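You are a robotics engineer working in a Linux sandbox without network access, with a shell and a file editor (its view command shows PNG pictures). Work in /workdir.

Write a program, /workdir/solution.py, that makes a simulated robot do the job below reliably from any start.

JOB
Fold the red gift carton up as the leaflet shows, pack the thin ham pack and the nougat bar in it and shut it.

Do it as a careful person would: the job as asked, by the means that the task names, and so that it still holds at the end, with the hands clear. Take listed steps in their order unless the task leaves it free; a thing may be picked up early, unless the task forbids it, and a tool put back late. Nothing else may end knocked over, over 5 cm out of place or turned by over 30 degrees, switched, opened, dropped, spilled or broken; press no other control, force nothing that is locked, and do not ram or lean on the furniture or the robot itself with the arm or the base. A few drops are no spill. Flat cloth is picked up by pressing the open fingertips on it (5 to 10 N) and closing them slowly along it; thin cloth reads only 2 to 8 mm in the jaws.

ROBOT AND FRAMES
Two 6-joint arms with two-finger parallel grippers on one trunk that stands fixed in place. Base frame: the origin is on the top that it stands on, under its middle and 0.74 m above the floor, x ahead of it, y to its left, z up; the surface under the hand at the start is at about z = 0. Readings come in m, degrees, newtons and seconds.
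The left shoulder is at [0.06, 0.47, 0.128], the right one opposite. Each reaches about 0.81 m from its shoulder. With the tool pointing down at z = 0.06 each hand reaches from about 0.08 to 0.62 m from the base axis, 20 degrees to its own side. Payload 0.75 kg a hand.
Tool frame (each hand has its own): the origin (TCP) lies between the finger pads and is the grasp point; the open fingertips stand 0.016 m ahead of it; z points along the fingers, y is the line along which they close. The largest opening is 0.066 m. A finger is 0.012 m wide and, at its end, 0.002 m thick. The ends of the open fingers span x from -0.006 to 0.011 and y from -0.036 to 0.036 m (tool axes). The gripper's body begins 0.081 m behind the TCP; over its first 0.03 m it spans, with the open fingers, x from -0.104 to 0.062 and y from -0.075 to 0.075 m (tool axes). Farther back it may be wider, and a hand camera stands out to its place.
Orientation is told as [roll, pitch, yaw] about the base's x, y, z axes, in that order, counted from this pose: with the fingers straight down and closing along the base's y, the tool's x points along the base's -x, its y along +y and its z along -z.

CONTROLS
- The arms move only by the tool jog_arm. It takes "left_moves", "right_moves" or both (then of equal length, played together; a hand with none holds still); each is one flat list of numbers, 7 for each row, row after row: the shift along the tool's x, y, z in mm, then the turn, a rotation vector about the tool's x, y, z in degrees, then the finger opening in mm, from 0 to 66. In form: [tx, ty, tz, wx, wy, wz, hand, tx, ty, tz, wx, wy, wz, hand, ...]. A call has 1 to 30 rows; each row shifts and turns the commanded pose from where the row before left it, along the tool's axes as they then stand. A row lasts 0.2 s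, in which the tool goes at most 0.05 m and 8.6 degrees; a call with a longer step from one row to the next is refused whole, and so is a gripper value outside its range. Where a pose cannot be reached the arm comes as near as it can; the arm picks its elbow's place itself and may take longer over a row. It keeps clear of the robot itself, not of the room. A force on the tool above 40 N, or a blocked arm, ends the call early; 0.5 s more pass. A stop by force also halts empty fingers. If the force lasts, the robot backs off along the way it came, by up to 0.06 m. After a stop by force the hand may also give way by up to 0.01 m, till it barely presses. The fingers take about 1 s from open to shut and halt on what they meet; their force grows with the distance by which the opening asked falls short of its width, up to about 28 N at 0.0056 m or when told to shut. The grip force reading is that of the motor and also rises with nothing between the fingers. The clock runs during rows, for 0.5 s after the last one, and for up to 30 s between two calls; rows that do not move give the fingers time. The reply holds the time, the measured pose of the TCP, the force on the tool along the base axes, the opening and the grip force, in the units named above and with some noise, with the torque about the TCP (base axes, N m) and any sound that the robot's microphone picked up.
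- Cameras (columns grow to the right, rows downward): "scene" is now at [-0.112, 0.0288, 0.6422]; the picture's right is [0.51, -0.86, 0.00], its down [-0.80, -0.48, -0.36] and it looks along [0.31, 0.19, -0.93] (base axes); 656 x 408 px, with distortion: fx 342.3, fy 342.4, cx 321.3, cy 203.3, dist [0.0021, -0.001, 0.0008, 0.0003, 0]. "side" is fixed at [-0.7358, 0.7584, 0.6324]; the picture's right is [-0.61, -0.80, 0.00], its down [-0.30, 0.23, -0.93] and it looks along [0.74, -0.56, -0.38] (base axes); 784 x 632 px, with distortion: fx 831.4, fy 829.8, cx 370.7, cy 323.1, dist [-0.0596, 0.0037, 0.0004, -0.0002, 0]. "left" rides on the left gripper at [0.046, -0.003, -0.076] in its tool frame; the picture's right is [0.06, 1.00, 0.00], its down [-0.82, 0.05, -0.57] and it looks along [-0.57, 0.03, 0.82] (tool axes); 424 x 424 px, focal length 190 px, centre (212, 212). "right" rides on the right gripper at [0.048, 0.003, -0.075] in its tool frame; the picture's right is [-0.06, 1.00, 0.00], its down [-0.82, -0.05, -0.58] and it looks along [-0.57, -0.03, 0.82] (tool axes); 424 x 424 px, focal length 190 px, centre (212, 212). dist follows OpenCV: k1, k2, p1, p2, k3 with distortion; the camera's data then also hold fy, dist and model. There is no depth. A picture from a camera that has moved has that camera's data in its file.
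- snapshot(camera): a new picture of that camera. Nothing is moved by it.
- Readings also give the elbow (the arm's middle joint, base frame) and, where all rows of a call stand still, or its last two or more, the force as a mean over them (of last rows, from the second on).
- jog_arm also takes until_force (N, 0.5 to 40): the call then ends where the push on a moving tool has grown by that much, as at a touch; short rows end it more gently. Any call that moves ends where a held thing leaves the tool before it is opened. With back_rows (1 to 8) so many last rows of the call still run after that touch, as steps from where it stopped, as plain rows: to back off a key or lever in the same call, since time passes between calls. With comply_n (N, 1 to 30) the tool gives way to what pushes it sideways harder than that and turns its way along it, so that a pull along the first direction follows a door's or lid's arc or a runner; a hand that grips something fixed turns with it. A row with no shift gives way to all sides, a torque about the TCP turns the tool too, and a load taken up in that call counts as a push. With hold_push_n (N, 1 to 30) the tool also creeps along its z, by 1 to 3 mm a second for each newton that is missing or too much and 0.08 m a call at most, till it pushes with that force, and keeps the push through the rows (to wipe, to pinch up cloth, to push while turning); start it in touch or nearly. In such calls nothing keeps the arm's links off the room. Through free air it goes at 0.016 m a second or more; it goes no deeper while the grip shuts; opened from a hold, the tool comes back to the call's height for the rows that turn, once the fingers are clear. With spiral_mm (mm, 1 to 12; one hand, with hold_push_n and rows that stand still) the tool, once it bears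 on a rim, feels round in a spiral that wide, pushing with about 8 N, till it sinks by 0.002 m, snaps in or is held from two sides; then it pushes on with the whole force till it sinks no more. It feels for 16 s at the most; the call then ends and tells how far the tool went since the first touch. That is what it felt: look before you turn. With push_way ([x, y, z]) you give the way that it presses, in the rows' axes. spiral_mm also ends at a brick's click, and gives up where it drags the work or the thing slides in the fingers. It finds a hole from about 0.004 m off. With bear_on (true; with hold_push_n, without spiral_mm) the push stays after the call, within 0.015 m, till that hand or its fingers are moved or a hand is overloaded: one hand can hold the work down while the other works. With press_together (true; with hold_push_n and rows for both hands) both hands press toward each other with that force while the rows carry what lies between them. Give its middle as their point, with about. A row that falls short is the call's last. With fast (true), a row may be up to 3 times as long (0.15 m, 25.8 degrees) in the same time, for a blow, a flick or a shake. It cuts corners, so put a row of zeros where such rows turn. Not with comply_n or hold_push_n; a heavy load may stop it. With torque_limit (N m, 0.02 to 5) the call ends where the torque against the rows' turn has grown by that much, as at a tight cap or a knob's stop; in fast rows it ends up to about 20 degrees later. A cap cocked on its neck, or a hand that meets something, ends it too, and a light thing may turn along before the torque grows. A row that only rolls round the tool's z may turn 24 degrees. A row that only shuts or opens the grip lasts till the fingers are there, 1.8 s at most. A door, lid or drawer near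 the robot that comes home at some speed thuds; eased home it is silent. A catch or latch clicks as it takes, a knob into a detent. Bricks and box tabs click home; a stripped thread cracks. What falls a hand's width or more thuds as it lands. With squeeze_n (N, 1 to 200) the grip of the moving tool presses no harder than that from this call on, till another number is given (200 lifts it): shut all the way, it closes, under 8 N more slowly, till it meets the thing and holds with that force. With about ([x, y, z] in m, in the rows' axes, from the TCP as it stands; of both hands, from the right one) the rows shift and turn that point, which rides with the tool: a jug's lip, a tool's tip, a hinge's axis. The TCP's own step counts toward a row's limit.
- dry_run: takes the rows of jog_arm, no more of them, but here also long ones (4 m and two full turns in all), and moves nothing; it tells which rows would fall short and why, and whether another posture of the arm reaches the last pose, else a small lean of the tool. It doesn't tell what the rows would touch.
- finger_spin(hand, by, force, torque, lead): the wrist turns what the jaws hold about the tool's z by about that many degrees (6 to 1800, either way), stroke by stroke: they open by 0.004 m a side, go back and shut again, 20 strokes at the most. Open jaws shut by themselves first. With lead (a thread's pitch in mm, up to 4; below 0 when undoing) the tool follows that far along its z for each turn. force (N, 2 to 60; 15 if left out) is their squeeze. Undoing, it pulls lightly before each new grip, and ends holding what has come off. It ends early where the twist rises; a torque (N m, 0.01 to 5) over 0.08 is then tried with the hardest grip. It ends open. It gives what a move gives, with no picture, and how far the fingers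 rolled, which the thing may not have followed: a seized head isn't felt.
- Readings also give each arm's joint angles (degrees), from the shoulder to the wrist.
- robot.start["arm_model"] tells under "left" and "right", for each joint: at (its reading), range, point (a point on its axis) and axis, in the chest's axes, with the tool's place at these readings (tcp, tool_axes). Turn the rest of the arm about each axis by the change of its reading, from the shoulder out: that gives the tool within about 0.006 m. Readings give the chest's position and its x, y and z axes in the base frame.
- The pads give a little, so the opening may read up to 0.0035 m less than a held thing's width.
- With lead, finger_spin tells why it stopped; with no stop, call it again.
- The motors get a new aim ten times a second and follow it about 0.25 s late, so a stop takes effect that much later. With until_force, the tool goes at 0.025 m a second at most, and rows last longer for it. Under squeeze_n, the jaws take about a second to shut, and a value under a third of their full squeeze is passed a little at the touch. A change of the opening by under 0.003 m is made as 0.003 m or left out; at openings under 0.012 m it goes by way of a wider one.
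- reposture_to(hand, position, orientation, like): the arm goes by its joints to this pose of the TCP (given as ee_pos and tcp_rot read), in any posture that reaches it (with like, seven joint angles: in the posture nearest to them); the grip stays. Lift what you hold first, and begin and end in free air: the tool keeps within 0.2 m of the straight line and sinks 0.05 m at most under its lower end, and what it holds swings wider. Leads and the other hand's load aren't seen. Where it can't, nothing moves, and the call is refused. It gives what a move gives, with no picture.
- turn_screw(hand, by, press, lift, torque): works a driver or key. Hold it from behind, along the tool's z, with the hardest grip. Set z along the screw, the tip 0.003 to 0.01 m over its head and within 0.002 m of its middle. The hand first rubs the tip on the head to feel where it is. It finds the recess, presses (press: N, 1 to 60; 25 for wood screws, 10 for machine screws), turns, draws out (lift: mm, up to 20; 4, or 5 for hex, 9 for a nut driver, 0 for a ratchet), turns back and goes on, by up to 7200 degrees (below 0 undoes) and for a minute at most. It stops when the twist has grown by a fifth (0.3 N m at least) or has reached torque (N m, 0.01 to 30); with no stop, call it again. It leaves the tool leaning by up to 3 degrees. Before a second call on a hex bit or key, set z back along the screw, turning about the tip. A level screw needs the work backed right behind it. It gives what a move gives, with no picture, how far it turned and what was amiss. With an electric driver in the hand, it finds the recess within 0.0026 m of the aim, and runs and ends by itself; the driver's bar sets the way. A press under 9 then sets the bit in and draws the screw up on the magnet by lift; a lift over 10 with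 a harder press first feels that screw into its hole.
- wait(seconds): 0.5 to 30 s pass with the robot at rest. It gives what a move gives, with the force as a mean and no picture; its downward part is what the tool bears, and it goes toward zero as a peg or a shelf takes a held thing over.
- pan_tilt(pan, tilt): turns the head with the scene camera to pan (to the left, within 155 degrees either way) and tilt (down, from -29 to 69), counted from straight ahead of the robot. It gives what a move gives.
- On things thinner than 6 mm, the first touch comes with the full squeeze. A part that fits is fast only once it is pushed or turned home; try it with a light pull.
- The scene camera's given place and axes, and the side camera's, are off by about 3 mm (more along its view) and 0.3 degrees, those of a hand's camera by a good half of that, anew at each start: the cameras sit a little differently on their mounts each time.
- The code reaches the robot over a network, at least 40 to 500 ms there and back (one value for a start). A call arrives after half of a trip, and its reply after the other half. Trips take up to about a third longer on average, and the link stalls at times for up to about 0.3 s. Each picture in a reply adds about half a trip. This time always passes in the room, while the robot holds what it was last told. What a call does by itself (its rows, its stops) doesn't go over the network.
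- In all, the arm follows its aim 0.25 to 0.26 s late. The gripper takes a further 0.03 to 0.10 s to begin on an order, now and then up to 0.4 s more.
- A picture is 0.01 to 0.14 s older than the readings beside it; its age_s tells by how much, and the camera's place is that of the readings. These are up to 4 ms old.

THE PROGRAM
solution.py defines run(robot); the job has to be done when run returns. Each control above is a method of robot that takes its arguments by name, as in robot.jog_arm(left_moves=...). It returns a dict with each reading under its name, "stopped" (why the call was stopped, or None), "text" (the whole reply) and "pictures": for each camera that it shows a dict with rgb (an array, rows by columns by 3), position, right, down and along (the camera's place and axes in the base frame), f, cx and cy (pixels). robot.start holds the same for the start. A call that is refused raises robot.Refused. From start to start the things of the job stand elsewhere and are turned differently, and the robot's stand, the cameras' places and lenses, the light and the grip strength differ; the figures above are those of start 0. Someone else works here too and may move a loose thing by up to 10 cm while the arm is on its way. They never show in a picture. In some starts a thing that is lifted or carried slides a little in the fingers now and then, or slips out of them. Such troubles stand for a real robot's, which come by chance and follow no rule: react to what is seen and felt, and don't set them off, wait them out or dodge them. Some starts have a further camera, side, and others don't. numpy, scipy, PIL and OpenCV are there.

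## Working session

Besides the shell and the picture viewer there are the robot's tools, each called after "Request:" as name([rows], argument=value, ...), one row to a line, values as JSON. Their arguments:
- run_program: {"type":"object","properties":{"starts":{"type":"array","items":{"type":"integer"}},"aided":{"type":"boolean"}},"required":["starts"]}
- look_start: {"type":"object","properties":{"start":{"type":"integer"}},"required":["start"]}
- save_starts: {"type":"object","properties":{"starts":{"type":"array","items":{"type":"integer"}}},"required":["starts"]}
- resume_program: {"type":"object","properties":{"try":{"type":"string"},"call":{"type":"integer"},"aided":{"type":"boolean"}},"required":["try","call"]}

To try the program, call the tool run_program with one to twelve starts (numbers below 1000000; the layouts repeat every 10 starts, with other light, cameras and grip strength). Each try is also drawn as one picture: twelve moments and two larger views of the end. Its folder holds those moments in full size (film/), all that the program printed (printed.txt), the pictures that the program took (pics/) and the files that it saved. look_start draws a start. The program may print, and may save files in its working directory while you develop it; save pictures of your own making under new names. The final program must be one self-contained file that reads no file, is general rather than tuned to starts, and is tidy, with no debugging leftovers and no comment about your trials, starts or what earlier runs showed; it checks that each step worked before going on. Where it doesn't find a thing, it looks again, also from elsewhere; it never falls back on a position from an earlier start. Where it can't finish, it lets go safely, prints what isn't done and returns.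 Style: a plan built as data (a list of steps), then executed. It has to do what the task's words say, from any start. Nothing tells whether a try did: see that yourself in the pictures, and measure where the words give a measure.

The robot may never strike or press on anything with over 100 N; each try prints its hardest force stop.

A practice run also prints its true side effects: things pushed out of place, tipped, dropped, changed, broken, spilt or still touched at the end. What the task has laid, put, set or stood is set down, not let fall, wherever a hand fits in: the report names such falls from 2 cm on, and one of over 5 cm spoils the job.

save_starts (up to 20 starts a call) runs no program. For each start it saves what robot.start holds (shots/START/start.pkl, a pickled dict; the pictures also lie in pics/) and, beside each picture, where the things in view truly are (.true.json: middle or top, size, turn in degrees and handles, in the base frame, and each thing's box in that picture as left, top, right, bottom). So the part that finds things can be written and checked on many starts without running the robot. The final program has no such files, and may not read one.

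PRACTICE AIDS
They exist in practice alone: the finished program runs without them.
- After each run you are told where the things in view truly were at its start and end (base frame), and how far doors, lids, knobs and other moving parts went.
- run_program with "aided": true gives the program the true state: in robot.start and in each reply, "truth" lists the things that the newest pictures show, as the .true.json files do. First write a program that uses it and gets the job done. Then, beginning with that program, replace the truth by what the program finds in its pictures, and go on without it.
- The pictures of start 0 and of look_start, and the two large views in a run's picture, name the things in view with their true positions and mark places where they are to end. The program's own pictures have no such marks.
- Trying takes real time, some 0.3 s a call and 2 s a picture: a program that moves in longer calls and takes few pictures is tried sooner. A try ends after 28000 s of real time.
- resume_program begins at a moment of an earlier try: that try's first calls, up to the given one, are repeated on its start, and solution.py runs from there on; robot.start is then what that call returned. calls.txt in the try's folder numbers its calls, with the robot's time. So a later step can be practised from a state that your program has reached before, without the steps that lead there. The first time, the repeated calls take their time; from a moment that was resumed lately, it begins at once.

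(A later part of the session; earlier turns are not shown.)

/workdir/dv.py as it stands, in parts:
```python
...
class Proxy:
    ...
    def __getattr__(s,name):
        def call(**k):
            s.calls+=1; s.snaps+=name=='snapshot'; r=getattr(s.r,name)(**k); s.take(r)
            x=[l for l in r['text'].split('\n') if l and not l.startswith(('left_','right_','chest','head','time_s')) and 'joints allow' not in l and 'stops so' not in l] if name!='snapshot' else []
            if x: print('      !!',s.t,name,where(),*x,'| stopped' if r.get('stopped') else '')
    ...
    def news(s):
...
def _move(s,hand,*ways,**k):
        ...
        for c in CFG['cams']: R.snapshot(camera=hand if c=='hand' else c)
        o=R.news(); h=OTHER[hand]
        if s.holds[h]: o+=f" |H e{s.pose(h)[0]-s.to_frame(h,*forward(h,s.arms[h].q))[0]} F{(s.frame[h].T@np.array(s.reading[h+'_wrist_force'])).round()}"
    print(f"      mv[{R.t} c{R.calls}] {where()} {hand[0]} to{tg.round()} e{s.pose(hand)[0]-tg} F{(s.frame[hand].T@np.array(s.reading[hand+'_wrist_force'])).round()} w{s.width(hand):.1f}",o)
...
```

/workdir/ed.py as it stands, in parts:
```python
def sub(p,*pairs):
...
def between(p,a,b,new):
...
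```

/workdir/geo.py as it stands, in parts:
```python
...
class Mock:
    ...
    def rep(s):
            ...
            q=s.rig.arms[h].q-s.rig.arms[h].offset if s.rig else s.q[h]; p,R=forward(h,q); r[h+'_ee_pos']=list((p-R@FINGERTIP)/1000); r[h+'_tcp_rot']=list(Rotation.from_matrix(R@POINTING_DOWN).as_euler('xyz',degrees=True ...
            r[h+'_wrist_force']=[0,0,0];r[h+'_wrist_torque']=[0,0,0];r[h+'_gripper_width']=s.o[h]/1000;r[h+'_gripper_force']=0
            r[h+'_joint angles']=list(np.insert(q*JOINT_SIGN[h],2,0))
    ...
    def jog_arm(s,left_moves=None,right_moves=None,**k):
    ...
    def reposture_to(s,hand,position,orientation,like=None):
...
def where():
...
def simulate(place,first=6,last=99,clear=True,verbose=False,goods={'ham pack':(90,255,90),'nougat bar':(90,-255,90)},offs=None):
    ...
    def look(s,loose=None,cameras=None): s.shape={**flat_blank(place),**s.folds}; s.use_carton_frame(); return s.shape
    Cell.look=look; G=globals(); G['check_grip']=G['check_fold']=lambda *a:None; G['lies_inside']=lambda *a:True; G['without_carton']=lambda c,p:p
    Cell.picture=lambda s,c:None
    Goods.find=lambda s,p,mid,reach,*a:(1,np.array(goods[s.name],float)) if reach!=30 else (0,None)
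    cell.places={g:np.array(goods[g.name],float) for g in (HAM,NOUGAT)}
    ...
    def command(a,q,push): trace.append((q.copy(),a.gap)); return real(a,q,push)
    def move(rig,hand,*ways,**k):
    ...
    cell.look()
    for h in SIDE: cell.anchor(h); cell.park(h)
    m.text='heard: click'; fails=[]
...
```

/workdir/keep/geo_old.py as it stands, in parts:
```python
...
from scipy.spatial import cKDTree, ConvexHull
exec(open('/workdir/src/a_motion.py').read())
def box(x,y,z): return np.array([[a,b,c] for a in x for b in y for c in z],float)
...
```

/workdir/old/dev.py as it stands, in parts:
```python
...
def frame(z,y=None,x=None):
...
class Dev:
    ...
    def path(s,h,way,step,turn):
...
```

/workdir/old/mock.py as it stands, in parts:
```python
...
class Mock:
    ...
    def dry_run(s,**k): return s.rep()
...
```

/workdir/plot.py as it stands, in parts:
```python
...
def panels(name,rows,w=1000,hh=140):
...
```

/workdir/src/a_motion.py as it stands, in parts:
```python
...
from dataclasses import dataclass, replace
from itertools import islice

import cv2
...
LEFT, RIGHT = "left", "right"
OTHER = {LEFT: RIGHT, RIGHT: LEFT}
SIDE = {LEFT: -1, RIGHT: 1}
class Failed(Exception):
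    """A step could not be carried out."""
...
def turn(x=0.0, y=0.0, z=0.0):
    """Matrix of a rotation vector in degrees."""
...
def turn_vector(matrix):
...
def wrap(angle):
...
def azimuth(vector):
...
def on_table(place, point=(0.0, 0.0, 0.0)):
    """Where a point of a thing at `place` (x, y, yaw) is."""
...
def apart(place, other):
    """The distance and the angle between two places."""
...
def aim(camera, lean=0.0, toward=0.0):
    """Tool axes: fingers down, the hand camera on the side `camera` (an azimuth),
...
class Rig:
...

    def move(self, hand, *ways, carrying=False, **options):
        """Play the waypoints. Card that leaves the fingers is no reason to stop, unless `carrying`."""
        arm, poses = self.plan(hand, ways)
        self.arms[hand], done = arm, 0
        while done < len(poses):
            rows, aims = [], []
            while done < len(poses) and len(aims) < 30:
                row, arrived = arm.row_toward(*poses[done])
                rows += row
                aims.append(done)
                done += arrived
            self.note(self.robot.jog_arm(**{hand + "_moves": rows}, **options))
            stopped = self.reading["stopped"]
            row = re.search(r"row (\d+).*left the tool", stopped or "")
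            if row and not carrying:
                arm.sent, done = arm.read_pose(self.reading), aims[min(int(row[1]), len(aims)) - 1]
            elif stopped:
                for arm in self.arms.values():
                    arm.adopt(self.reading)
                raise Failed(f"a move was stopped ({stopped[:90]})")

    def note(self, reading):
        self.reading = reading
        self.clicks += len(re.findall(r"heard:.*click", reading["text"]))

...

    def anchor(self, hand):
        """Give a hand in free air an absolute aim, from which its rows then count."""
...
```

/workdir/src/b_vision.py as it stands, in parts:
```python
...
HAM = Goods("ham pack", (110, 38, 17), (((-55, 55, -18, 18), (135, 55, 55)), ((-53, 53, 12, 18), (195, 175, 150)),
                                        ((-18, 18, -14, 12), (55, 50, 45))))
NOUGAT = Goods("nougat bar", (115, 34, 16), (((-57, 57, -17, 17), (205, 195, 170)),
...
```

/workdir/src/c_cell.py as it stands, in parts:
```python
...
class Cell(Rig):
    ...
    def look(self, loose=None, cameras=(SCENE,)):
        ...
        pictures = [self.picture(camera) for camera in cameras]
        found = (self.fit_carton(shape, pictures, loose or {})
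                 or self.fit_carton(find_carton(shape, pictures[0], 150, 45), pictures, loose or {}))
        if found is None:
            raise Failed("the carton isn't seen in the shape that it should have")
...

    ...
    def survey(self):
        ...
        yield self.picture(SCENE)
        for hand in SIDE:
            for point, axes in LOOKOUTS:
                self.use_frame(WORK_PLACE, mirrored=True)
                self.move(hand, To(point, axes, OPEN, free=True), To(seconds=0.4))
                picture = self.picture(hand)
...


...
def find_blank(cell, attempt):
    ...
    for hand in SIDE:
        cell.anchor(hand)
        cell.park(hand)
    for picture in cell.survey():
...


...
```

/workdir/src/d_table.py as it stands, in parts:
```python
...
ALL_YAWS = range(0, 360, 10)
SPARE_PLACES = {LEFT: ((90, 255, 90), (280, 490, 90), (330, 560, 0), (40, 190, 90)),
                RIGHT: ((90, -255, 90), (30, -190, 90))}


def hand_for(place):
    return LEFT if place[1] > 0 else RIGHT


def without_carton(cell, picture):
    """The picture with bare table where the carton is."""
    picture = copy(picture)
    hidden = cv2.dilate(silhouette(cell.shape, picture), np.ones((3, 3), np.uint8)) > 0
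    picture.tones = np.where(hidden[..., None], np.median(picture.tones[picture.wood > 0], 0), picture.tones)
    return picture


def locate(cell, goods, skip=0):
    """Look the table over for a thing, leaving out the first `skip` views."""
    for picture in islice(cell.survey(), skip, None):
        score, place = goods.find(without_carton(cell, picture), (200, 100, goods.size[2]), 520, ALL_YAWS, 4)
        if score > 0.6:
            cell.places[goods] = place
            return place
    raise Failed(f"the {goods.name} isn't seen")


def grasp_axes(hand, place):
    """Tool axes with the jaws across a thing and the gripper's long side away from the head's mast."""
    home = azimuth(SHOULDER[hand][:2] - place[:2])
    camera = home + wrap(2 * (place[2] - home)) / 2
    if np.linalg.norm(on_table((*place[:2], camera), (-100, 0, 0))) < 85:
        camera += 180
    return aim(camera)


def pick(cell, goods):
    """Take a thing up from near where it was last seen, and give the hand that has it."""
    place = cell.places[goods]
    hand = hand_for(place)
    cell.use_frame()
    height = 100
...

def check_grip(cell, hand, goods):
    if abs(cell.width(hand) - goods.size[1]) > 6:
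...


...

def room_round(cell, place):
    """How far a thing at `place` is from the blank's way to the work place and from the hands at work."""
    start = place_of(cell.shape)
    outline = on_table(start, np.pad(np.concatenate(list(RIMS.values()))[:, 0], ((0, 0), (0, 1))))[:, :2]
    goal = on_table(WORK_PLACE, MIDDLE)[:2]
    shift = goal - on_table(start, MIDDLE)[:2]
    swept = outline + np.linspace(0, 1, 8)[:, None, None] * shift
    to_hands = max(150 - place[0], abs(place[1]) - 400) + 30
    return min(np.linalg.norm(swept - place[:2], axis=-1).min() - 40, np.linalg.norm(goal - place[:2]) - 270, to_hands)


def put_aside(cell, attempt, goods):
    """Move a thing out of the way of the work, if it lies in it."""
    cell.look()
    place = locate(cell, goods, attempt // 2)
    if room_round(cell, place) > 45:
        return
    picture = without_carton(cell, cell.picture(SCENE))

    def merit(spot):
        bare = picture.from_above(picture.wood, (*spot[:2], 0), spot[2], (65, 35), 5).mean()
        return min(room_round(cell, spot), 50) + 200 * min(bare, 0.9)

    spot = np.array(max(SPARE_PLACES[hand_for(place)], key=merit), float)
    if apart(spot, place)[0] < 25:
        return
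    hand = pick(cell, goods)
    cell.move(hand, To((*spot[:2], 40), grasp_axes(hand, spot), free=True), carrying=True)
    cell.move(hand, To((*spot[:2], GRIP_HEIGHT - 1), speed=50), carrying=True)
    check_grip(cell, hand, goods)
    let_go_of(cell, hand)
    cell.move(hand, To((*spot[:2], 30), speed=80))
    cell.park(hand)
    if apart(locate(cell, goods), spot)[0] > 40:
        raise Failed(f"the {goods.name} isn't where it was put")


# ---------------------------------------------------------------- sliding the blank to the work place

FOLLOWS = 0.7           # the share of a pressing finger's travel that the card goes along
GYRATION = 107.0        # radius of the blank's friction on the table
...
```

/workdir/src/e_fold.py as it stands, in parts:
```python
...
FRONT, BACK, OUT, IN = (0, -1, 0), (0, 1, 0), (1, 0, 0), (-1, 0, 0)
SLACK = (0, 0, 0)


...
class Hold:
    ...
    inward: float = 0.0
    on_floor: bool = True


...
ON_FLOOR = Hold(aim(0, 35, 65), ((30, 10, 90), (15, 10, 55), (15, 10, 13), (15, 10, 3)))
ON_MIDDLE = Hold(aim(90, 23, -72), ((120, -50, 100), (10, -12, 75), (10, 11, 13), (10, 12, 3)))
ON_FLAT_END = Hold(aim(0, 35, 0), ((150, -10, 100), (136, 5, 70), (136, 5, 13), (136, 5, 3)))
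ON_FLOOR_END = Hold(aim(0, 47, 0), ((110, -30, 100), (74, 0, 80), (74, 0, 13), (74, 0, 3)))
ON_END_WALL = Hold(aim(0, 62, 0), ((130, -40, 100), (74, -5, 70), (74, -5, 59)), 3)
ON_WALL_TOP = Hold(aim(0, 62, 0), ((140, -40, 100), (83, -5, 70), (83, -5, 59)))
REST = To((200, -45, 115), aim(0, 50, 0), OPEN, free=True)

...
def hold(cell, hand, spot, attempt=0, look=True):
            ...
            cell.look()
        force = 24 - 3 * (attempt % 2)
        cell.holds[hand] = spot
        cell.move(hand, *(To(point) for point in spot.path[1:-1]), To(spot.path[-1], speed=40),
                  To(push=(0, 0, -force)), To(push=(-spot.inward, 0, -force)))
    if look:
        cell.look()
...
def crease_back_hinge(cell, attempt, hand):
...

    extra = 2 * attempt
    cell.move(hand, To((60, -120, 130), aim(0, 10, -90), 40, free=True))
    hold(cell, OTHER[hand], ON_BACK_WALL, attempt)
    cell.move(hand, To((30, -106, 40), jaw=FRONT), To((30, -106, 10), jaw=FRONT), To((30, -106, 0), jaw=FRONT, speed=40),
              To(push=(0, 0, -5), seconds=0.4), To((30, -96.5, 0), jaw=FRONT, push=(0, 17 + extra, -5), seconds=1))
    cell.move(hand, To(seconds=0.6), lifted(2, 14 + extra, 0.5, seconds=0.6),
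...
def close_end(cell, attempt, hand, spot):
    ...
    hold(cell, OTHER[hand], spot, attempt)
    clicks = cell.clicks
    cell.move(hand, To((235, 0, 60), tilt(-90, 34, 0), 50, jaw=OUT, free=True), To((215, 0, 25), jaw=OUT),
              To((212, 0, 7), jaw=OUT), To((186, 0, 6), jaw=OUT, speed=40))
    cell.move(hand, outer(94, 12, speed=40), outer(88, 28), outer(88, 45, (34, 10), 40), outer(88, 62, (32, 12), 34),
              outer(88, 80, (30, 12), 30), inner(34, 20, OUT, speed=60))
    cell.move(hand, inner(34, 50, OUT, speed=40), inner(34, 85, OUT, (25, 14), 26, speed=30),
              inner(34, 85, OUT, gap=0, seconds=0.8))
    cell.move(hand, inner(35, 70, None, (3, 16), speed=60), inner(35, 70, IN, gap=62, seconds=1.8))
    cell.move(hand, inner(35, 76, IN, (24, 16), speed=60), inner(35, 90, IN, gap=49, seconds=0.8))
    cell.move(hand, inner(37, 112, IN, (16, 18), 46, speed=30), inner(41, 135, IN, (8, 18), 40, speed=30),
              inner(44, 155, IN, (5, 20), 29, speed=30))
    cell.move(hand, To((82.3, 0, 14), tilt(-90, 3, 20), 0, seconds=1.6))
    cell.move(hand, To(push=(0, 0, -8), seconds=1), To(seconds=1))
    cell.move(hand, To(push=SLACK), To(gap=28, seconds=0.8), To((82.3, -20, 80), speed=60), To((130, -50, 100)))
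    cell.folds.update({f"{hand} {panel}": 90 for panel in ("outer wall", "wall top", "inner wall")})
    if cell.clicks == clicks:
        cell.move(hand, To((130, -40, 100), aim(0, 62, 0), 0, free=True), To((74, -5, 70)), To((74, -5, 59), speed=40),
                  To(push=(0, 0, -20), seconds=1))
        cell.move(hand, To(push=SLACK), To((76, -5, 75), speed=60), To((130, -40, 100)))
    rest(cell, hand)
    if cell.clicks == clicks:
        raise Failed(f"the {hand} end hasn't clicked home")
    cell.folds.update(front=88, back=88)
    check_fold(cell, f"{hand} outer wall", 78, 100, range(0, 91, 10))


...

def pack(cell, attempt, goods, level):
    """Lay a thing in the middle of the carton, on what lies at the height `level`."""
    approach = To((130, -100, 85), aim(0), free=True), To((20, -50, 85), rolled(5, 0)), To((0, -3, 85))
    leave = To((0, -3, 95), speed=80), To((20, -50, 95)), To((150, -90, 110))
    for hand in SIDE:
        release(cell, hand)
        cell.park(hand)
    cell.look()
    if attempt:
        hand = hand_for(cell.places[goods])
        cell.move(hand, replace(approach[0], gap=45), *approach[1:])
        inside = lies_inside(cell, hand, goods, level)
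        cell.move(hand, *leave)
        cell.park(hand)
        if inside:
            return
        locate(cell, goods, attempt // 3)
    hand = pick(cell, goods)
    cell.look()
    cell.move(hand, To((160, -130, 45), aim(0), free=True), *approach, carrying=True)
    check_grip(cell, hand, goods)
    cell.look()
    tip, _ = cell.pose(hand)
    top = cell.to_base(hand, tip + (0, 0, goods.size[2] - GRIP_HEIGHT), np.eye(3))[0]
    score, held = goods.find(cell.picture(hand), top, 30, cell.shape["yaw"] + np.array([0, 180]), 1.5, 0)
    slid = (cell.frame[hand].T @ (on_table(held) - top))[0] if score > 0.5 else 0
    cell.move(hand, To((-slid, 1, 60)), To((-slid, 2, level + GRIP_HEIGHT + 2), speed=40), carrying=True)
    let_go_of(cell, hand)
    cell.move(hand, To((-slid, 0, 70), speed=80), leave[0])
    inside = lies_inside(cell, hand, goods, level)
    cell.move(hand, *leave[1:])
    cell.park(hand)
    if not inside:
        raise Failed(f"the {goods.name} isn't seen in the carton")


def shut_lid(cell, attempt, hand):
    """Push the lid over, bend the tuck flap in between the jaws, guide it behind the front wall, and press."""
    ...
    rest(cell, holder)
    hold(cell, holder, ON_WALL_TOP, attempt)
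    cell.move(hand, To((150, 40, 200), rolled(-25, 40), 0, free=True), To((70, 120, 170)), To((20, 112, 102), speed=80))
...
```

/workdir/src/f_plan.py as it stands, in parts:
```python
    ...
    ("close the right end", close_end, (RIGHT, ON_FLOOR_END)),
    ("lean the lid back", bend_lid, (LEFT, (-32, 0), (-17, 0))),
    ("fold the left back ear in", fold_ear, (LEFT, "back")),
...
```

```bash
cd /workdir && python - <<'EOF'
from ed import *
between('a_motion.py','    def move(self, hand, *ways','    def note(self','''    def move(self, hand, *ways, carrying=False, **options):
        """Play the waypoints. Card that leaves the fingers is no reason to stop, unless `carrying`."""
        arm, poses = self.plan(hand, ways)
        self.arms[hand], done = arm, 0
        while done < len(poses):
            rows, aims = [], []
            while done < len(poses) and len(aims) < 30:
                row, arrived = arm.row_toward(*poses[done])
                rows += row
                aims.append(done)
                done += arrived
            self.note(self.robot.jog_arm(**{hand + "_moves": rows}, **options))
            trouble = self.reading["stopped"] or "".join(re.findall(r"out of reach", self.reading["text"]))
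            row = re.search(r"row (\\d+).*left the tool", trouble)
            if row and not carrying:
                done = aims[min(int(row[1]), len(aims)) - 1]
                self.send(OTHER[hand], *self.arms[OTHER[hand]].sent)
                self.send(hand, *poses[done][:2])
            elif trouble:
                self.anchor()
                raise Failed(f"a move ended early ({trouble.split(';')[0]})")

''')
between('a_motion.py','    def anchor(self, hand)',None,'''    def send(self, hand, tip, axes):
        """Ask for a pose outright: a stop makes both arms forget the one that their rows count from."""
        self.note(self.robot.reposture_to(
            hand=hand, position=list((tip - axes @ FINGERTIP) / 1000),
            orientation=list(Rotation.from_matrix(axes @ POINTING_DOWN).as_euler("xyz", degrees=True)),
            like=list(self.reading[hand + "_joint angles"])))
        self.arms[hand].sent = tip, axes

    def anchor(self):
        """Have both hands stay where they are."""
        for arm in self.arms.values():
            arm.adopt(self.reading)
        for hand, arm in self.arms.items():
            self.send(hand, *arm.command(arm.q, arm.push))

    def has_room(self, hand, point, axes):
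        """Whether the hand gets straight to a pose without meeting the robot's own body."""
        (tip0, axes0), (tip, axes) = self.arms[hand].sent, self.to_base(hand, np.array(point, float), axes)
        shift = axes0.T @ (tip - axes @ FINGERTIP - tip0) + FINGERTIP
        row = [float(value) for value in (*shift, *turn_vector(axes0.T @ axes), OPEN)]
        return "fall short" not in self.robot.dry_run(**{hand + "_moves": row})["text"]
''')
sub('b_vision.py',"((-18, 18, -14, 12), (55, 50, 45))","((-24, 12, -14, 12), (55, 50, 45))")
sub('c_cell.py',"""        found = (self.fit_carton(shape, pictures, loose or {})
                 or self.fit_carton(find_carton(shape, pictures[0], 150, 45), pictures, loose or {}))
""","""        found = self.fit_carton(shape, pictures, loose or {})
        for reach, turning in ((150, 45), (300, 180)):
            found = found or self.fit_carton(find_carton(shape, pictures[0], reach, turning), pictures, loose or {})
""","""    for hand in SIDE:
        cell.anchor(hand)
        cell.park(hand)
""","""    cell.anchor()
    for hand in SIDE:
        cell.park(hand)
""")
sub('f_plan.py',"            cell.anchor(hand)\n","",'(-32, 0), (-17, 0)','(-34, 0), (-11, 0)')
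between('d_table.py','SPARE_PLACES = {','def check_grip','''SPARE_PLACES = {LEFT: ((90, 255, 90), (280, 490, 90), (330, 560, 0), (40, 190, 90)),
                RIGHT: ((90, -255, 90), (30, -190, 90))}
GOODS_AREA = ((-60, -420, 0), (450, -420, 0), (500, 0, 0), (450, 420, 0), (450, 720, 0), (-60, 720, 0))
# Ways to take a thing that lies near an arm's base: lean, shift along the thing, and twist.
GRASPS = ((0, 0, 0), (20, 0, 0), (25, 20, 0), (30, 25, 15), (30, 25, -15), (35, 35, 25), (35, 35, -25))


def hand_for(place):
    return LEFT if place[1] > 0 else RIGHT


def goods_picture(cell, picture):
    """The picture with bare table where the carton is, and beyond where goods can lie."""
    picture, corners = copy(picture), np.array(GOODS_AREA, float)
    border = np.concatenate([np.linspace(a, b, 20) for a, b in zip(corners, np.roll(corners, -1, 0))])
    area = cv2.fillPoly(np.zeros(picture.card.shape, np.uint8), [picture.project(border).astype(np.int32)], 1)
    hidden = cv2.dilate(silhouette(cell.shape, picture), np.ones((3, 3), np.uint8)) >= area
    picture.tones = np.where(hidden[..., None], np.median(picture.tones[picture.wood > 0], 0), picture.tones)
    return picture


def locate(cell, goods):
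    """Look the table over for a thing."""
    for picture in cell.survey():
        score, place = goods.find(goods_picture(cell, picture), (200, 100, goods.size[2]), 520, ALL_YAWS, 4)
        if score > 0.58:
            cell.places[goods] = place
            return place
    raise Failed(f"the {goods.name} isn't seen")


def camera_side(hand, place):
    """The camera's side for jaws across a thing, with the gripper's long side away from the head's mast."""
    home = azimuth(SHOULDER[hand][:2] - place[:2])
    camera = home + wrap(2 * (place[2] - home)) / 2
    return camera + 180 * (np.linalg.norm(on_table((*place[:2], camera), (-100, 0, 0))) < 85)


def grasp_for(cell, hand, place):
    """The spot on the table, the tool's axes and their lean with which the hand has room to take a thing."""
    camera = camera_side(hand, place)
    for lean, shift, twist in GRASPS:
        spot, axes = on_table((*place[:2], camera), (-shift, 0, 0))[:2], aim(camera + twist) @ turn(y=lean)
        if cell.has_room(hand, (*spot, 0), axes):
            return spot, axes, turn(y=lean)
    raise Failed(f"the {hand} hand has no room at {place[:2].round()}")


def look_down_at(cell, hand, goods):
    """Where the hand's camera shows a thing, near where it was last seen."""
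    picture = goods_picture(cell, cell.picture(hand))
    _, place = goods.find(picture, (*cell.places[goods][:2], goods.size[2]), 60, ALL_YAWS, 4)
    score, place = goods.find(picture, (*place[:2], goods.size[2]), 8, place[2] + np.arange(-8, 9, 2), 1)
    if score < 0.55:
        raise Failed(f"the {goods.name} isn't where it was")
    cell.places[goods] = place
    return place


def pick(cell, goods):
    """Take a thing up from where it was last seen. Gives the hand that has it, and that hand's lean."""
    place = cell.places[goods]
    hand = hand_for(place)
    cell.use_frame()
    cell.move(hand, To((*place[:2], 100), aim(camera_side(hand, place)), OPEN, free=True), To(seconds=0.4))
    place = look_down_at(cell, hand, goods)
    spot, axes, lean = grasp_for(cell, hand, place)
    cell.move(hand, To((*spot, 70), axes, free=True), To((*spot, 28)), To(seconds=0.4))
    if max(apart(look_down_at(cell, hand, goods), place)) > 8:
        raise Failed(f"the {goods.name} has been moved")
    cell.move(hand, To((*spot, GRIP_HEIGHT), speed=60))
    cell.move(hand, To(gap=0, seconds=2), squeeze_n=GENTLE)
    check_grip(cell, hand, goods)
    cell.move(hand, To((*spot, 40), speed=80), carrying=True)
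    return hand, lean


''')
between('d_table.py','def room_round',None,'''def room_round(cell, place):
    """How far a thing at `place` is from the blank's way to the work place and from the hands at work."""
    start = place_of(cell.shape)
    outline = on_table(start, np.pad(np.concatenate(list(RIMS.values()))[:, 0], ((0, 0), (0, 1))))[:, :2]
    swept = outline + np.linspace(0, 1, 8)[:, None, None] * (TURNING_PLACE - on_table(start, PIVOT))[:2]
    to_hands = max(150 - place[0], abs(place[1]) - 400) + 30
    return min(np.linalg.norm(swept - place[:2], axis=-1).min() - 40,
               np.linalg.norm(TURNING_PLACE[:2] - place[:2]) - 260, to_hands)


def put_aside(cell, attempt, goods):
    """Move a thing out of the way of the work, if it lies in it."""
    cell.look()
    place = locate(cell, goods)
    if room_round(cell, place) > 45:
        return
    picture = goods_picture(cell, cell.picture(SCENE))

    def merit(spot):
        bare = picture.from_above(picture.wood, (*spot[:2], 0), spot[2], (65, 35), 5).mean()
        return min(room_round(cell, spot), 50) + 200 * min(bare, 0.9)

    spot = np.array(max(SPARE_PLACES[hand_for(place)], key=merit), float)
    if apart(spot, place)[0] < 25:
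        return
    hand, lean = pick(cell, goods)
    cell.move(hand, To((*spot[:2], 40), aim(camera_side(hand, spot)) @ lean, free=True), carrying=True)
    cell.move(hand, To((*spot[:2], GRIP_HEIGHT - 1), speed=50), carrying=True)
    check_grip(cell, hand, goods)
    let_go_of(cell, hand)
    cell.move(hand, To((*spot[:2], 30), speed=80))
    cell.park(hand)
    if apart(locate(cell, goods), spot)[0] > 50:
        raise Failed(f"the {goods.name} isn't where it was put")


# ---------------------------------------------------------------- sliding the blank to the work place

SLACK = (0, 0, 0)
TURNING_PLACE = np.array([310.0, 0.0, 0.0])
PIVOT = np.array([0.0, 25.0, 0.0])
HANDLES = ((172, 0), (-172, 0), (0, 200), (100, -66), (-100, -66), (92, 140), (-92, 140))
SECTOR = 60             # how far round from its own side a hand may go
DRAG_FORCE, PIN_FORCE, TABLE_FRICTION = 10, 6, 0.45


def touch_down(hand, point, lean, force):
    """Waypoints that set the shut fingertips on the flat blank."""
    home = azimuth(SHOULDER[hand] - point)
    return (To((*point[:2], 45), aim(home, lean, home), 0, free=True), To((*point[:2], 12)),
            To((*point[:2], CARD), speed=40), To(push=(0, 0, -force)))


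def drag_along(points):
    """Waypoints for a fingertip on the card at the first point that takes it along to the last."""
    ways = []
    for start, end in zip(points, points[1:]):
        push = (end - start) * TABLE_FRICTION * DRAG_FORCE / np.linalg.norm(end - start) - (0, 0, DRAG_FORCE)
        ways += [To(push=push)] * (not ways) + [To((*end[:2], CARD), push=push, speed=90)]
    return [*ways, To(push=(0, 0, -DRAG_FORCE), seconds=0.4)]


def lift_off(cell, hand):
    cell.use_frame()
    cell.move(hand, To(push=SLACK), To(cell.pose(hand)[0] + (0, 0, 30), speed=80))
    cell.park(hand)


def draw_blank(cell, pivot, goal):
    hand = hand_for(pivot + goal)
    cell.move(hand, *touch_down(hand, pivot, 12, DRAG_FORCE), *drag_along([pivot, goal]))
    lift_off(cell, hand)
    cell.shape = flat_blank(place_of(cell.shape) + goal - pivot)


def spin_blank(cell, pivot, angle):
    """Pin the blank with one hand and draw it round with the other, by as much of the angle as that can."""
    options = []
    for handle in HANDLES:
        lever = on_table(place_of(cell.shape), (*handle, 0)) - pivot
        for hand in SIDE:
            bearing = wrap(azimuth(lever) + 90 * SIDE[hand])
            if abs(bearing) < SECTOR:
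                step = np.clip(bearing + angle, -SECTOR, SECTOR) - bearing
                options.append((abs(step) + np.linalg.norm(lever) / 20, hand, lever, step))
    _, hand, lever, step = max(options, key=lambda option: option[0])
    arc = [pivot + turn(z=part) @ lever for part in np.linspace(0, step, int(abs(step) / 12) + 2)]
    cell.move(OTHER[hand], *touch_down(OTHER[hand], pivot, 30, PIN_FORCE))
    cell.move(hand, *touch_down(hand, arc[0], 25, DRAG_FORCE), *drag_along(arc))
    lift_off(cell, hand)
    lift_off(cell, OTHER[hand])
    yaw = cell.shape["yaw"] + step
    cell.shape = flat_blank((*(pivot - turn(z=yaw) @ PIVOT)[:2], yaw))


def slide_blank(cell, attempt):
    """Draw and turn the blank with the fingertips to where both hands can work on it."""
    for _ in range(12):
        place = place_of(cell.look())
        pivot, angle = on_table(place, PIVOT), wrap(WORK_PLACE[2] - place[2])
        goal = TURNING_PLACE if abs(angle) > 25 else on_table(WORK_PLACE, PIVOT)
        cell.use_frame()
        if np.linalg.norm(goal - pivot) > (30 if abs(angle) > 4 else 15):
            draw_blank(cell, pivot, goal)
        elif abs(angle) > 4:
            spin_blank(cell, pivot, angle)
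        else:
            return
    raise Failed("the blank doesn't come to the work place")
''')
sub('e_fold.py',"SLACK = (0, 0, 0)\n","","""ON_END_WALL = Hold(aim(0, 62, 0), ((130, -40, 100), (74, -5, 70), (74, -5, 59)), 3)
ON_WALL_TOP = Hold(aim(0, 62, 0), ((140, -40, 100), (83, -5, 70), (83, -5, 59)))
""","""ON_END_WALL = Hold(aim(0, 62, 0), ((130, -40, 100), (75, -5, 70), (75, -5, 59)), 3)
""","hold(cell, holder, ON_WALL_TOP, attempt)","hold(cell, holder, ON_END_WALL, attempt)",
"""        force = 24 - 3 * (attempt % 2)
        cell.holds[hand] = spot
        cell.move(hand, *(To(point) for point in spot.path[1:-1]), To(spot.path[-1], speed=40),
                  To(push=(0, 0, -force)), To(push=(-spot.inward, 0, -force)))
""","""        shift = cell.frame[hand].T @ (on_table(WORK_PLACE) - cell.origin)
        astray = look and spot is ON_MIDDLE and np.linalg.norm(shift) > 35
        if astray:
            cell.park(OTHER[hand])
        cell.holds[hand], point, force = spot, np.array(spot.path[-1], float), spot.force - 3 * (attempt % 2)
        cell.move(hand, *(To(point) for point in spot.path[1:-1]), To(point, speed=40),
                  *(drag_along([point, point + shift]) if astray else ()),
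                  To(push=(0, 0, -force)), To(seconds=0.4), To(push=(-spot.inward, 0, 4 - force)))
""","    on_floor: bool = True\n","    force: float = 24.0\n    on_floor: bool = True\n",
"(10, 11, 13), (10, 12, 3)))","(10, 11, 13), (10, 12, 3)), force=21)",
"""    extra = 2 * attempt
    cell.move(hand, To((60, -120, 130)""","""    extra = 2 * attempt
    if not cell.folds:
        slide_blank(cell, attempt)
        cell.use_carton_frame()
    cell.move(hand, To((60, -120, 130)""",
"""    cell.move(hand, To((235, 0, 60), tilt(-90, 34, 0), 50, jaw=OUT, free=True), To((215, 0, 25), jaw=OUT),
              To((212, 0, 7), jaw=OUT), To((186, 0, 6), jaw=OUT, speed=40))
    cell.move(hand, outer(94, 12, speed=40), outer(88, 28), outer(88, 45, (34, 10), 40), outer(88, 62, (32, 12), 34),
              outer(88, 80, (30, 12), 30), inner(34, 20, OUT, speed=60))
    cell.move(hand, inner(34, 50, OUT, speed=40), inner(34, 85, OUT, (25, 14), 26, speed=30),
              inner(34, 85, OUT, gap=0, seconds=0.8))
    cell.move(hand, inner(35, 70, None, (3, 16), speed=60), inner(35, 70, IN, gap=62, seconds=1.8))
    cell.move(hand, inner(35, 76, IN, (24, 16), speed=60), inner(35, 90, IN, gap=49, seconds=0.8))
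    cell.move(hand, inner(37, 112, IN, (16, 18), 46, speed=30), inner(41, 135, IN, (8, 18), 40, speed=30),
              inner(44, 155, IN, (5, 20), 29, speed=30))
    cell.move(hand, To((82.3, 0, 14), tilt(-90, 3, 20), 0, seconds=1.6))
    cell.move(hand, To(push=(0, 0, -8), seconds=1), To(seconds=1))
    cell.move(hand, To(push=SLACK), To(gap=28, seconds=0.8), To((82.3, -20, 80), speed=60), To((130, -50, 100)))
    cell.folds.update({f"{hand} {panel}": 90 for panel in ("outer wall", "wall top", "inner wall")})
    if cell.clicks == clicks:
        cell.move(hand, To((130, -40, 100), aim(0, 62, 0), 0, free=True), To((74, -5, 70)), To((74, -5, 59), speed=40),
                  To(push=(0, 0, -20), seconds=1))
        cell.move(hand, To(push=SLACK), To((76, -5, 75), speed=60), To((130, -40, 100)))
    rest(cell, hand)
    if cell.clicks == clicks:
        raise Failed(f"the {hand} end hasn't clicked home")
    cell.folds.update(front=88, back=88)
    check_fold(cell, f"{hand} outer wall", 78, 100, range(0, 91, 10))
""","""    if cell.folds.get(panels[2]):       # rolled before, and sprung half open
        cell.move(hand, To((190, 0, 70), tilt(-90, 55, 8), 62, jaw=OUT, free=True), To((160, 0, 22), jaw=OUT),
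                  outer(48, 24), outer(46, 45, (55, 10), speed=40), outer(44, 68, (45, 12), speed=40),
                  outer(40, 85, (30, 16), speed=40))
    else:
        cell.move(hand, To((235, 0, 60), tilt(-90, 34, 0), 50, jaw=OUT, free=True), To((215, 0, 25), jaw=OUT),
                  To((212, 0, 7), jaw=OUT), To((186, 0, 6), jaw=OUT, speed=40))
        cell.move(hand, outer(94, 12, speed=40), outer(88, 28), outer(88, 45, (34, 10), 40),
                  outer(88, 62, (32, 12), 34), outer(88, 80, (30, 12), 30), inner(34, 20, OUT, speed=60))
        cell.move(hand, inner(34, 50, OUT, speed=40), inner(34, 85, OUT, (25, 14), 26, speed=30),
                  inner(34, 85, OUT, gap=0, seconds=0.8))
        cell.move(hand, inner(35, 70, None, (3, 16), speed=60), inner(35, 70, IN, gap=62, seconds=1.8),
                  inner(35, 76, IN, (24, 16), speed=60))
    cell.folds.update(zip(panels, (50, 55, 36)))
    cell.move(hand, inner(35, 90, IN, (24, 16), 49, seconds=0.8))
    cell.move(hand, inner(37, 112, IN, (16, 18), 46, speed=30), inner(41, 135, IN, (8, 18), 40, speed=30),
              inner(44, 155, IN, (5, 20), 29, speed=30))
    cell.move(hand, To((82.3, 0, 13), tilt(-90, 3, 20), 0, seconds=1.6))
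    cell.move(hand, To(push=(0, 0, -8), seconds=1), To(seconds=1))
    doubled = 7 < cell.width(hand) < 12
    cell.move(hand, To(push=SLACK), To(gap=28, seconds=0.8), To((82.3, -20, 80), speed=60), To((130, -50, 100)))
    if doubled and cell.clicks == clicks:
        cell.move(hand, To((130, -40, 100), aim(0, 62, 0), 0, free=True), To((74, -5, 70)), To((74, -5, 59), speed=40),
                  To(push=(0, 0, -20), seconds=1))
        cell.move(hand, To(push=SLACK), To((76, -5, 75), speed=60), To((130, -40, 100)))
    rest(cell, hand)
    if not doubled or (cell.clicks == clicks and not attempt):
        raise Failed(f"the {hand} end hasn't clicked home")
    cell.folds.update(dict.fromkeys(panels, 90), front=88, back=88)
    check_fold(cell, panels[0], 78, 100, range(0, 91, 10))
""","    clicks = cell.clicks\n","""    clicks, panels = cell.clicks, [f"{hand} {panel}" for panel in ("outer wall", "wall top", "inner wall")]
""")
between('e_fold.py','def pack(cell','def shut_lid','''def pack(cell, attempt, goods, level):
    """Lay a thing in the middle of the carton, on what lies at the height `level`."""
    def approach(lean):
        return To((130, -100, 85), aim(0) @ lean, free=True), To((20, -50, 85), rolled(5, 0) @ lean), To((0, -3, 85))

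    def leave():
        inside = lies_inside(cell, hand, goods, level)
        cell.move(hand, To((20, -50, 95)), To((150, -90, 110)))
        cell.park(hand)
        return inside

    for hand in SIDE:
        release(cell, hand)
        cell.park(hand)
    cell.look()
    if attempt:
        hand = hand_for(cell.places[goods])
        cell.move(hand, To(gap=45), *approach(turn()))
        if leave():
            return
    locate(cell, goods)
    hand, lean = pick(cell, goods)
    cell.look()
    cell.move(hand, To((160, -130, 45), aim(0) @ lean, free=True), *approach(lean), carrying=True)
    check_grip(cell, hand, goods)
    cell.look()
    top = cell.to_base(hand, cell.pose(hand)[0] + (0, 0, goods.size[2] - GRIP_HEIGHT), np.eye(3))[0]
    score, held = goods.find(cell.picture(hand), top, 45, cell.shape["yaw"] + np.array([0, 180]), 1.5, 0)
    slid = (cell.frame[hand].T @ (on_table(held) - top))[0] if score > 0.5 else 0
    cell.move(hand, To((-slid, 1, 60)), To((-slid, 2, level + GRIP_HEIGHT + 2), speed=40), carrying=True)
    let_go_of(cell, hand)
    cell.move(hand, To((-slid, 0, 70), speed=80), To((0, -3, 95), rolled(5, 0), speed=80))
    if not leave():
        raise Failed(f"the {goods.name} isn't seen in the carton")


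''')
sub('a_motion.py',"from itertools import islice\n","")
sub('/workdir/geo.py',"G['without_carton']=lambda c,p:p","G['goods_picture']=lambda c,p:p; Rig.has_room=lambda *a:True","for h in SIDE: cell.anchor(h); cell.park(h)","cell.anchor(); [cell.park(h) for h in SIDE]","if reach!=30","if reach!=45","r[h+'_gripper_width']=s.o[h]/1000","r[h+'_gripper_width']=max(8,s.o[h])/1000")
sub('/workdir/dv.py',"""        o=R.news(); h=OTHER[hand]
        if s.holds[h]: o+=f" |H e{s.pose(h)[0]-s.to_frame(h,*forward(h,s.arms[h].q))[0]} F{(s.frame[h].T@np.array(s.reading[h+'_wrist_force'])).round()}\"""","""        o=R.news()
    h=OTHER[hand]
    if s.holds[h]: o+=f" |H e{(s.pose(h)[0]-s.to_frame(h,*forward(h,s.arms[h].q))[0]).round()} F{np.linalg.norm(s.reading[h+'_wrist_force']):.0f}\"""","if name!='snapshot' else []","if name not in ('snapshot','dry_run') else []")
EOF
python geo.py -q; cat /tmp/t1.py | head -30
```

```text
([], 621, 181, array([87.3, 20.2, 23.9, 44.4, 10.4, 11.1]))
exec(open('/workdir/lib.py').read())
D=[]
for n in range(20):
    s,T=shot(n); p=Picture(s['pictures']['scene']); t0=time.time()
    sh=find_carton(flat_blank((250,120,0)),p,260,180); t1=time.time()
    sh2,k,share=fit(sh,[p],dict(x=10,y=10,yaw=5)); t2=time.time()
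    tp=tplace(T['red gift carton']); o=f"{n} {diff(place_of(sh),tp)} {diff(place_of(sh2),tp)} {k} {share:.2f} t{t1-t0:.1f} {t2-t1:.2f}"; D.append(diff(place_of(sh2),tp))
    for g,nm in ((HAM,'thin ham pack'),(NOUGAT,'nougat bar')):
        t0=time.time(); sc,pl=g.find(p,(220,130,g.size[2]),480,range(0,360,10),4); o+=f" | {sc:.2f} {diff(pl,tplace(T[nm]))} {time.time()-t0:.1f}"
    print(o)
print(np.mean(D,0),np.std(D,0))
```

```bash
cd /workdir && ls && wc -l src/*.py dv.py && cat dev.sh mk.sh sm.sh lg.sh
```

```text
aid.py
cal1.py
cal2.py
crop.py
dev.sh
dv.py
ed.py
geo.py
keep
last.sh
lg.sh
lib.py
ln.sh
log.txt
mk.sh
mont.py
old
pics
plot.py
res.py
runs
shots
show.py
sm.sh
solution.py
src
start0
v
w1.py
w2.py
w3.py
  339 src/a_motion.py
  286 src/b_vision.py
  170 src/c_cell.py
  203 src/d_table.py
  369 src/e_fold.py
   70 src/f_plan.py
  104 dv.py
 1541 total
#!/bin/bash
# ./dev.sh ["stop=5,watch=(7,)"] [RUN STEP] : build solution.py with the dev aids (and a resume state)
cd /workdir; cat src/*.py dv.py > solution.py; echo "CFG.update($1)" >> solution.py
[ -f extra.py ] && cat extra.py >> solution.py
[ -n "$2" ] && python - "$2" "$3" <<'PY'
import sys,glob,pickle,base64
d=glob.glob(f'runs/{sys.argv[1]}')or glob.glob(f'runs/{sys.argv[1]}*'); assert len(d)==1,d
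name,calls,blob=pickle.load(open(d[0]+'/states.pkl','rb'))[int(sys.argv[2])]
open('solution.py','a').write(f"CFG.update(state=({name!r},{base64.b64encode(blob)!r}),calls={calls})\n"); print('resume',d[0][5:],'call',calls,name)
PY
python -c "compile(open('solution.py').read(),'s','exec')"
#!/bin/bash
cat "$@" > solution.py
#!/bin/bash
# compact summary of runs: ./sm.sh 046 047
for r in "$@"; do for d in /workdir/runs/$r*; do echo "== ${d##*/}"; grep -E "^Attempt|^DONE|^NOT DONE|^CRASH|^STOP|Error|^The |FAILED|!!" $d/log.txt | grep -v "heard: click *$" | cut -c1-${W:-170}; done; done
#!/bin/bash
# ./lg.sh RUN FROM [TO] [mv] : log of steps FROM..TO, compact
d=$(ls -d /workdir/runs/$1* | head -1); to=${3:-$2}
awk -v a=$2 -v b=$to -v mv=${4:-0} '/^[0-9]+ /{s=$1} s>=a&&s<=b&&(mv||$1!~/^mv/)' $d/log.txt | sed -E 's/^ +//; s/\[ +/[/g; s/ +\]/]/g; s/ +/ /g; s/(look|mv)\[([0-9]+)\.[0-9] c([0-9]+)\]/\1 c\3/; s/<[a-z_]+:[0-9]+//; s/([0-9])\. /\1 /g; s/([0-9])\.\]/\1]/g; s/^mv //; s/; the commanded.*//' | cut -c1-${W:-170}
```

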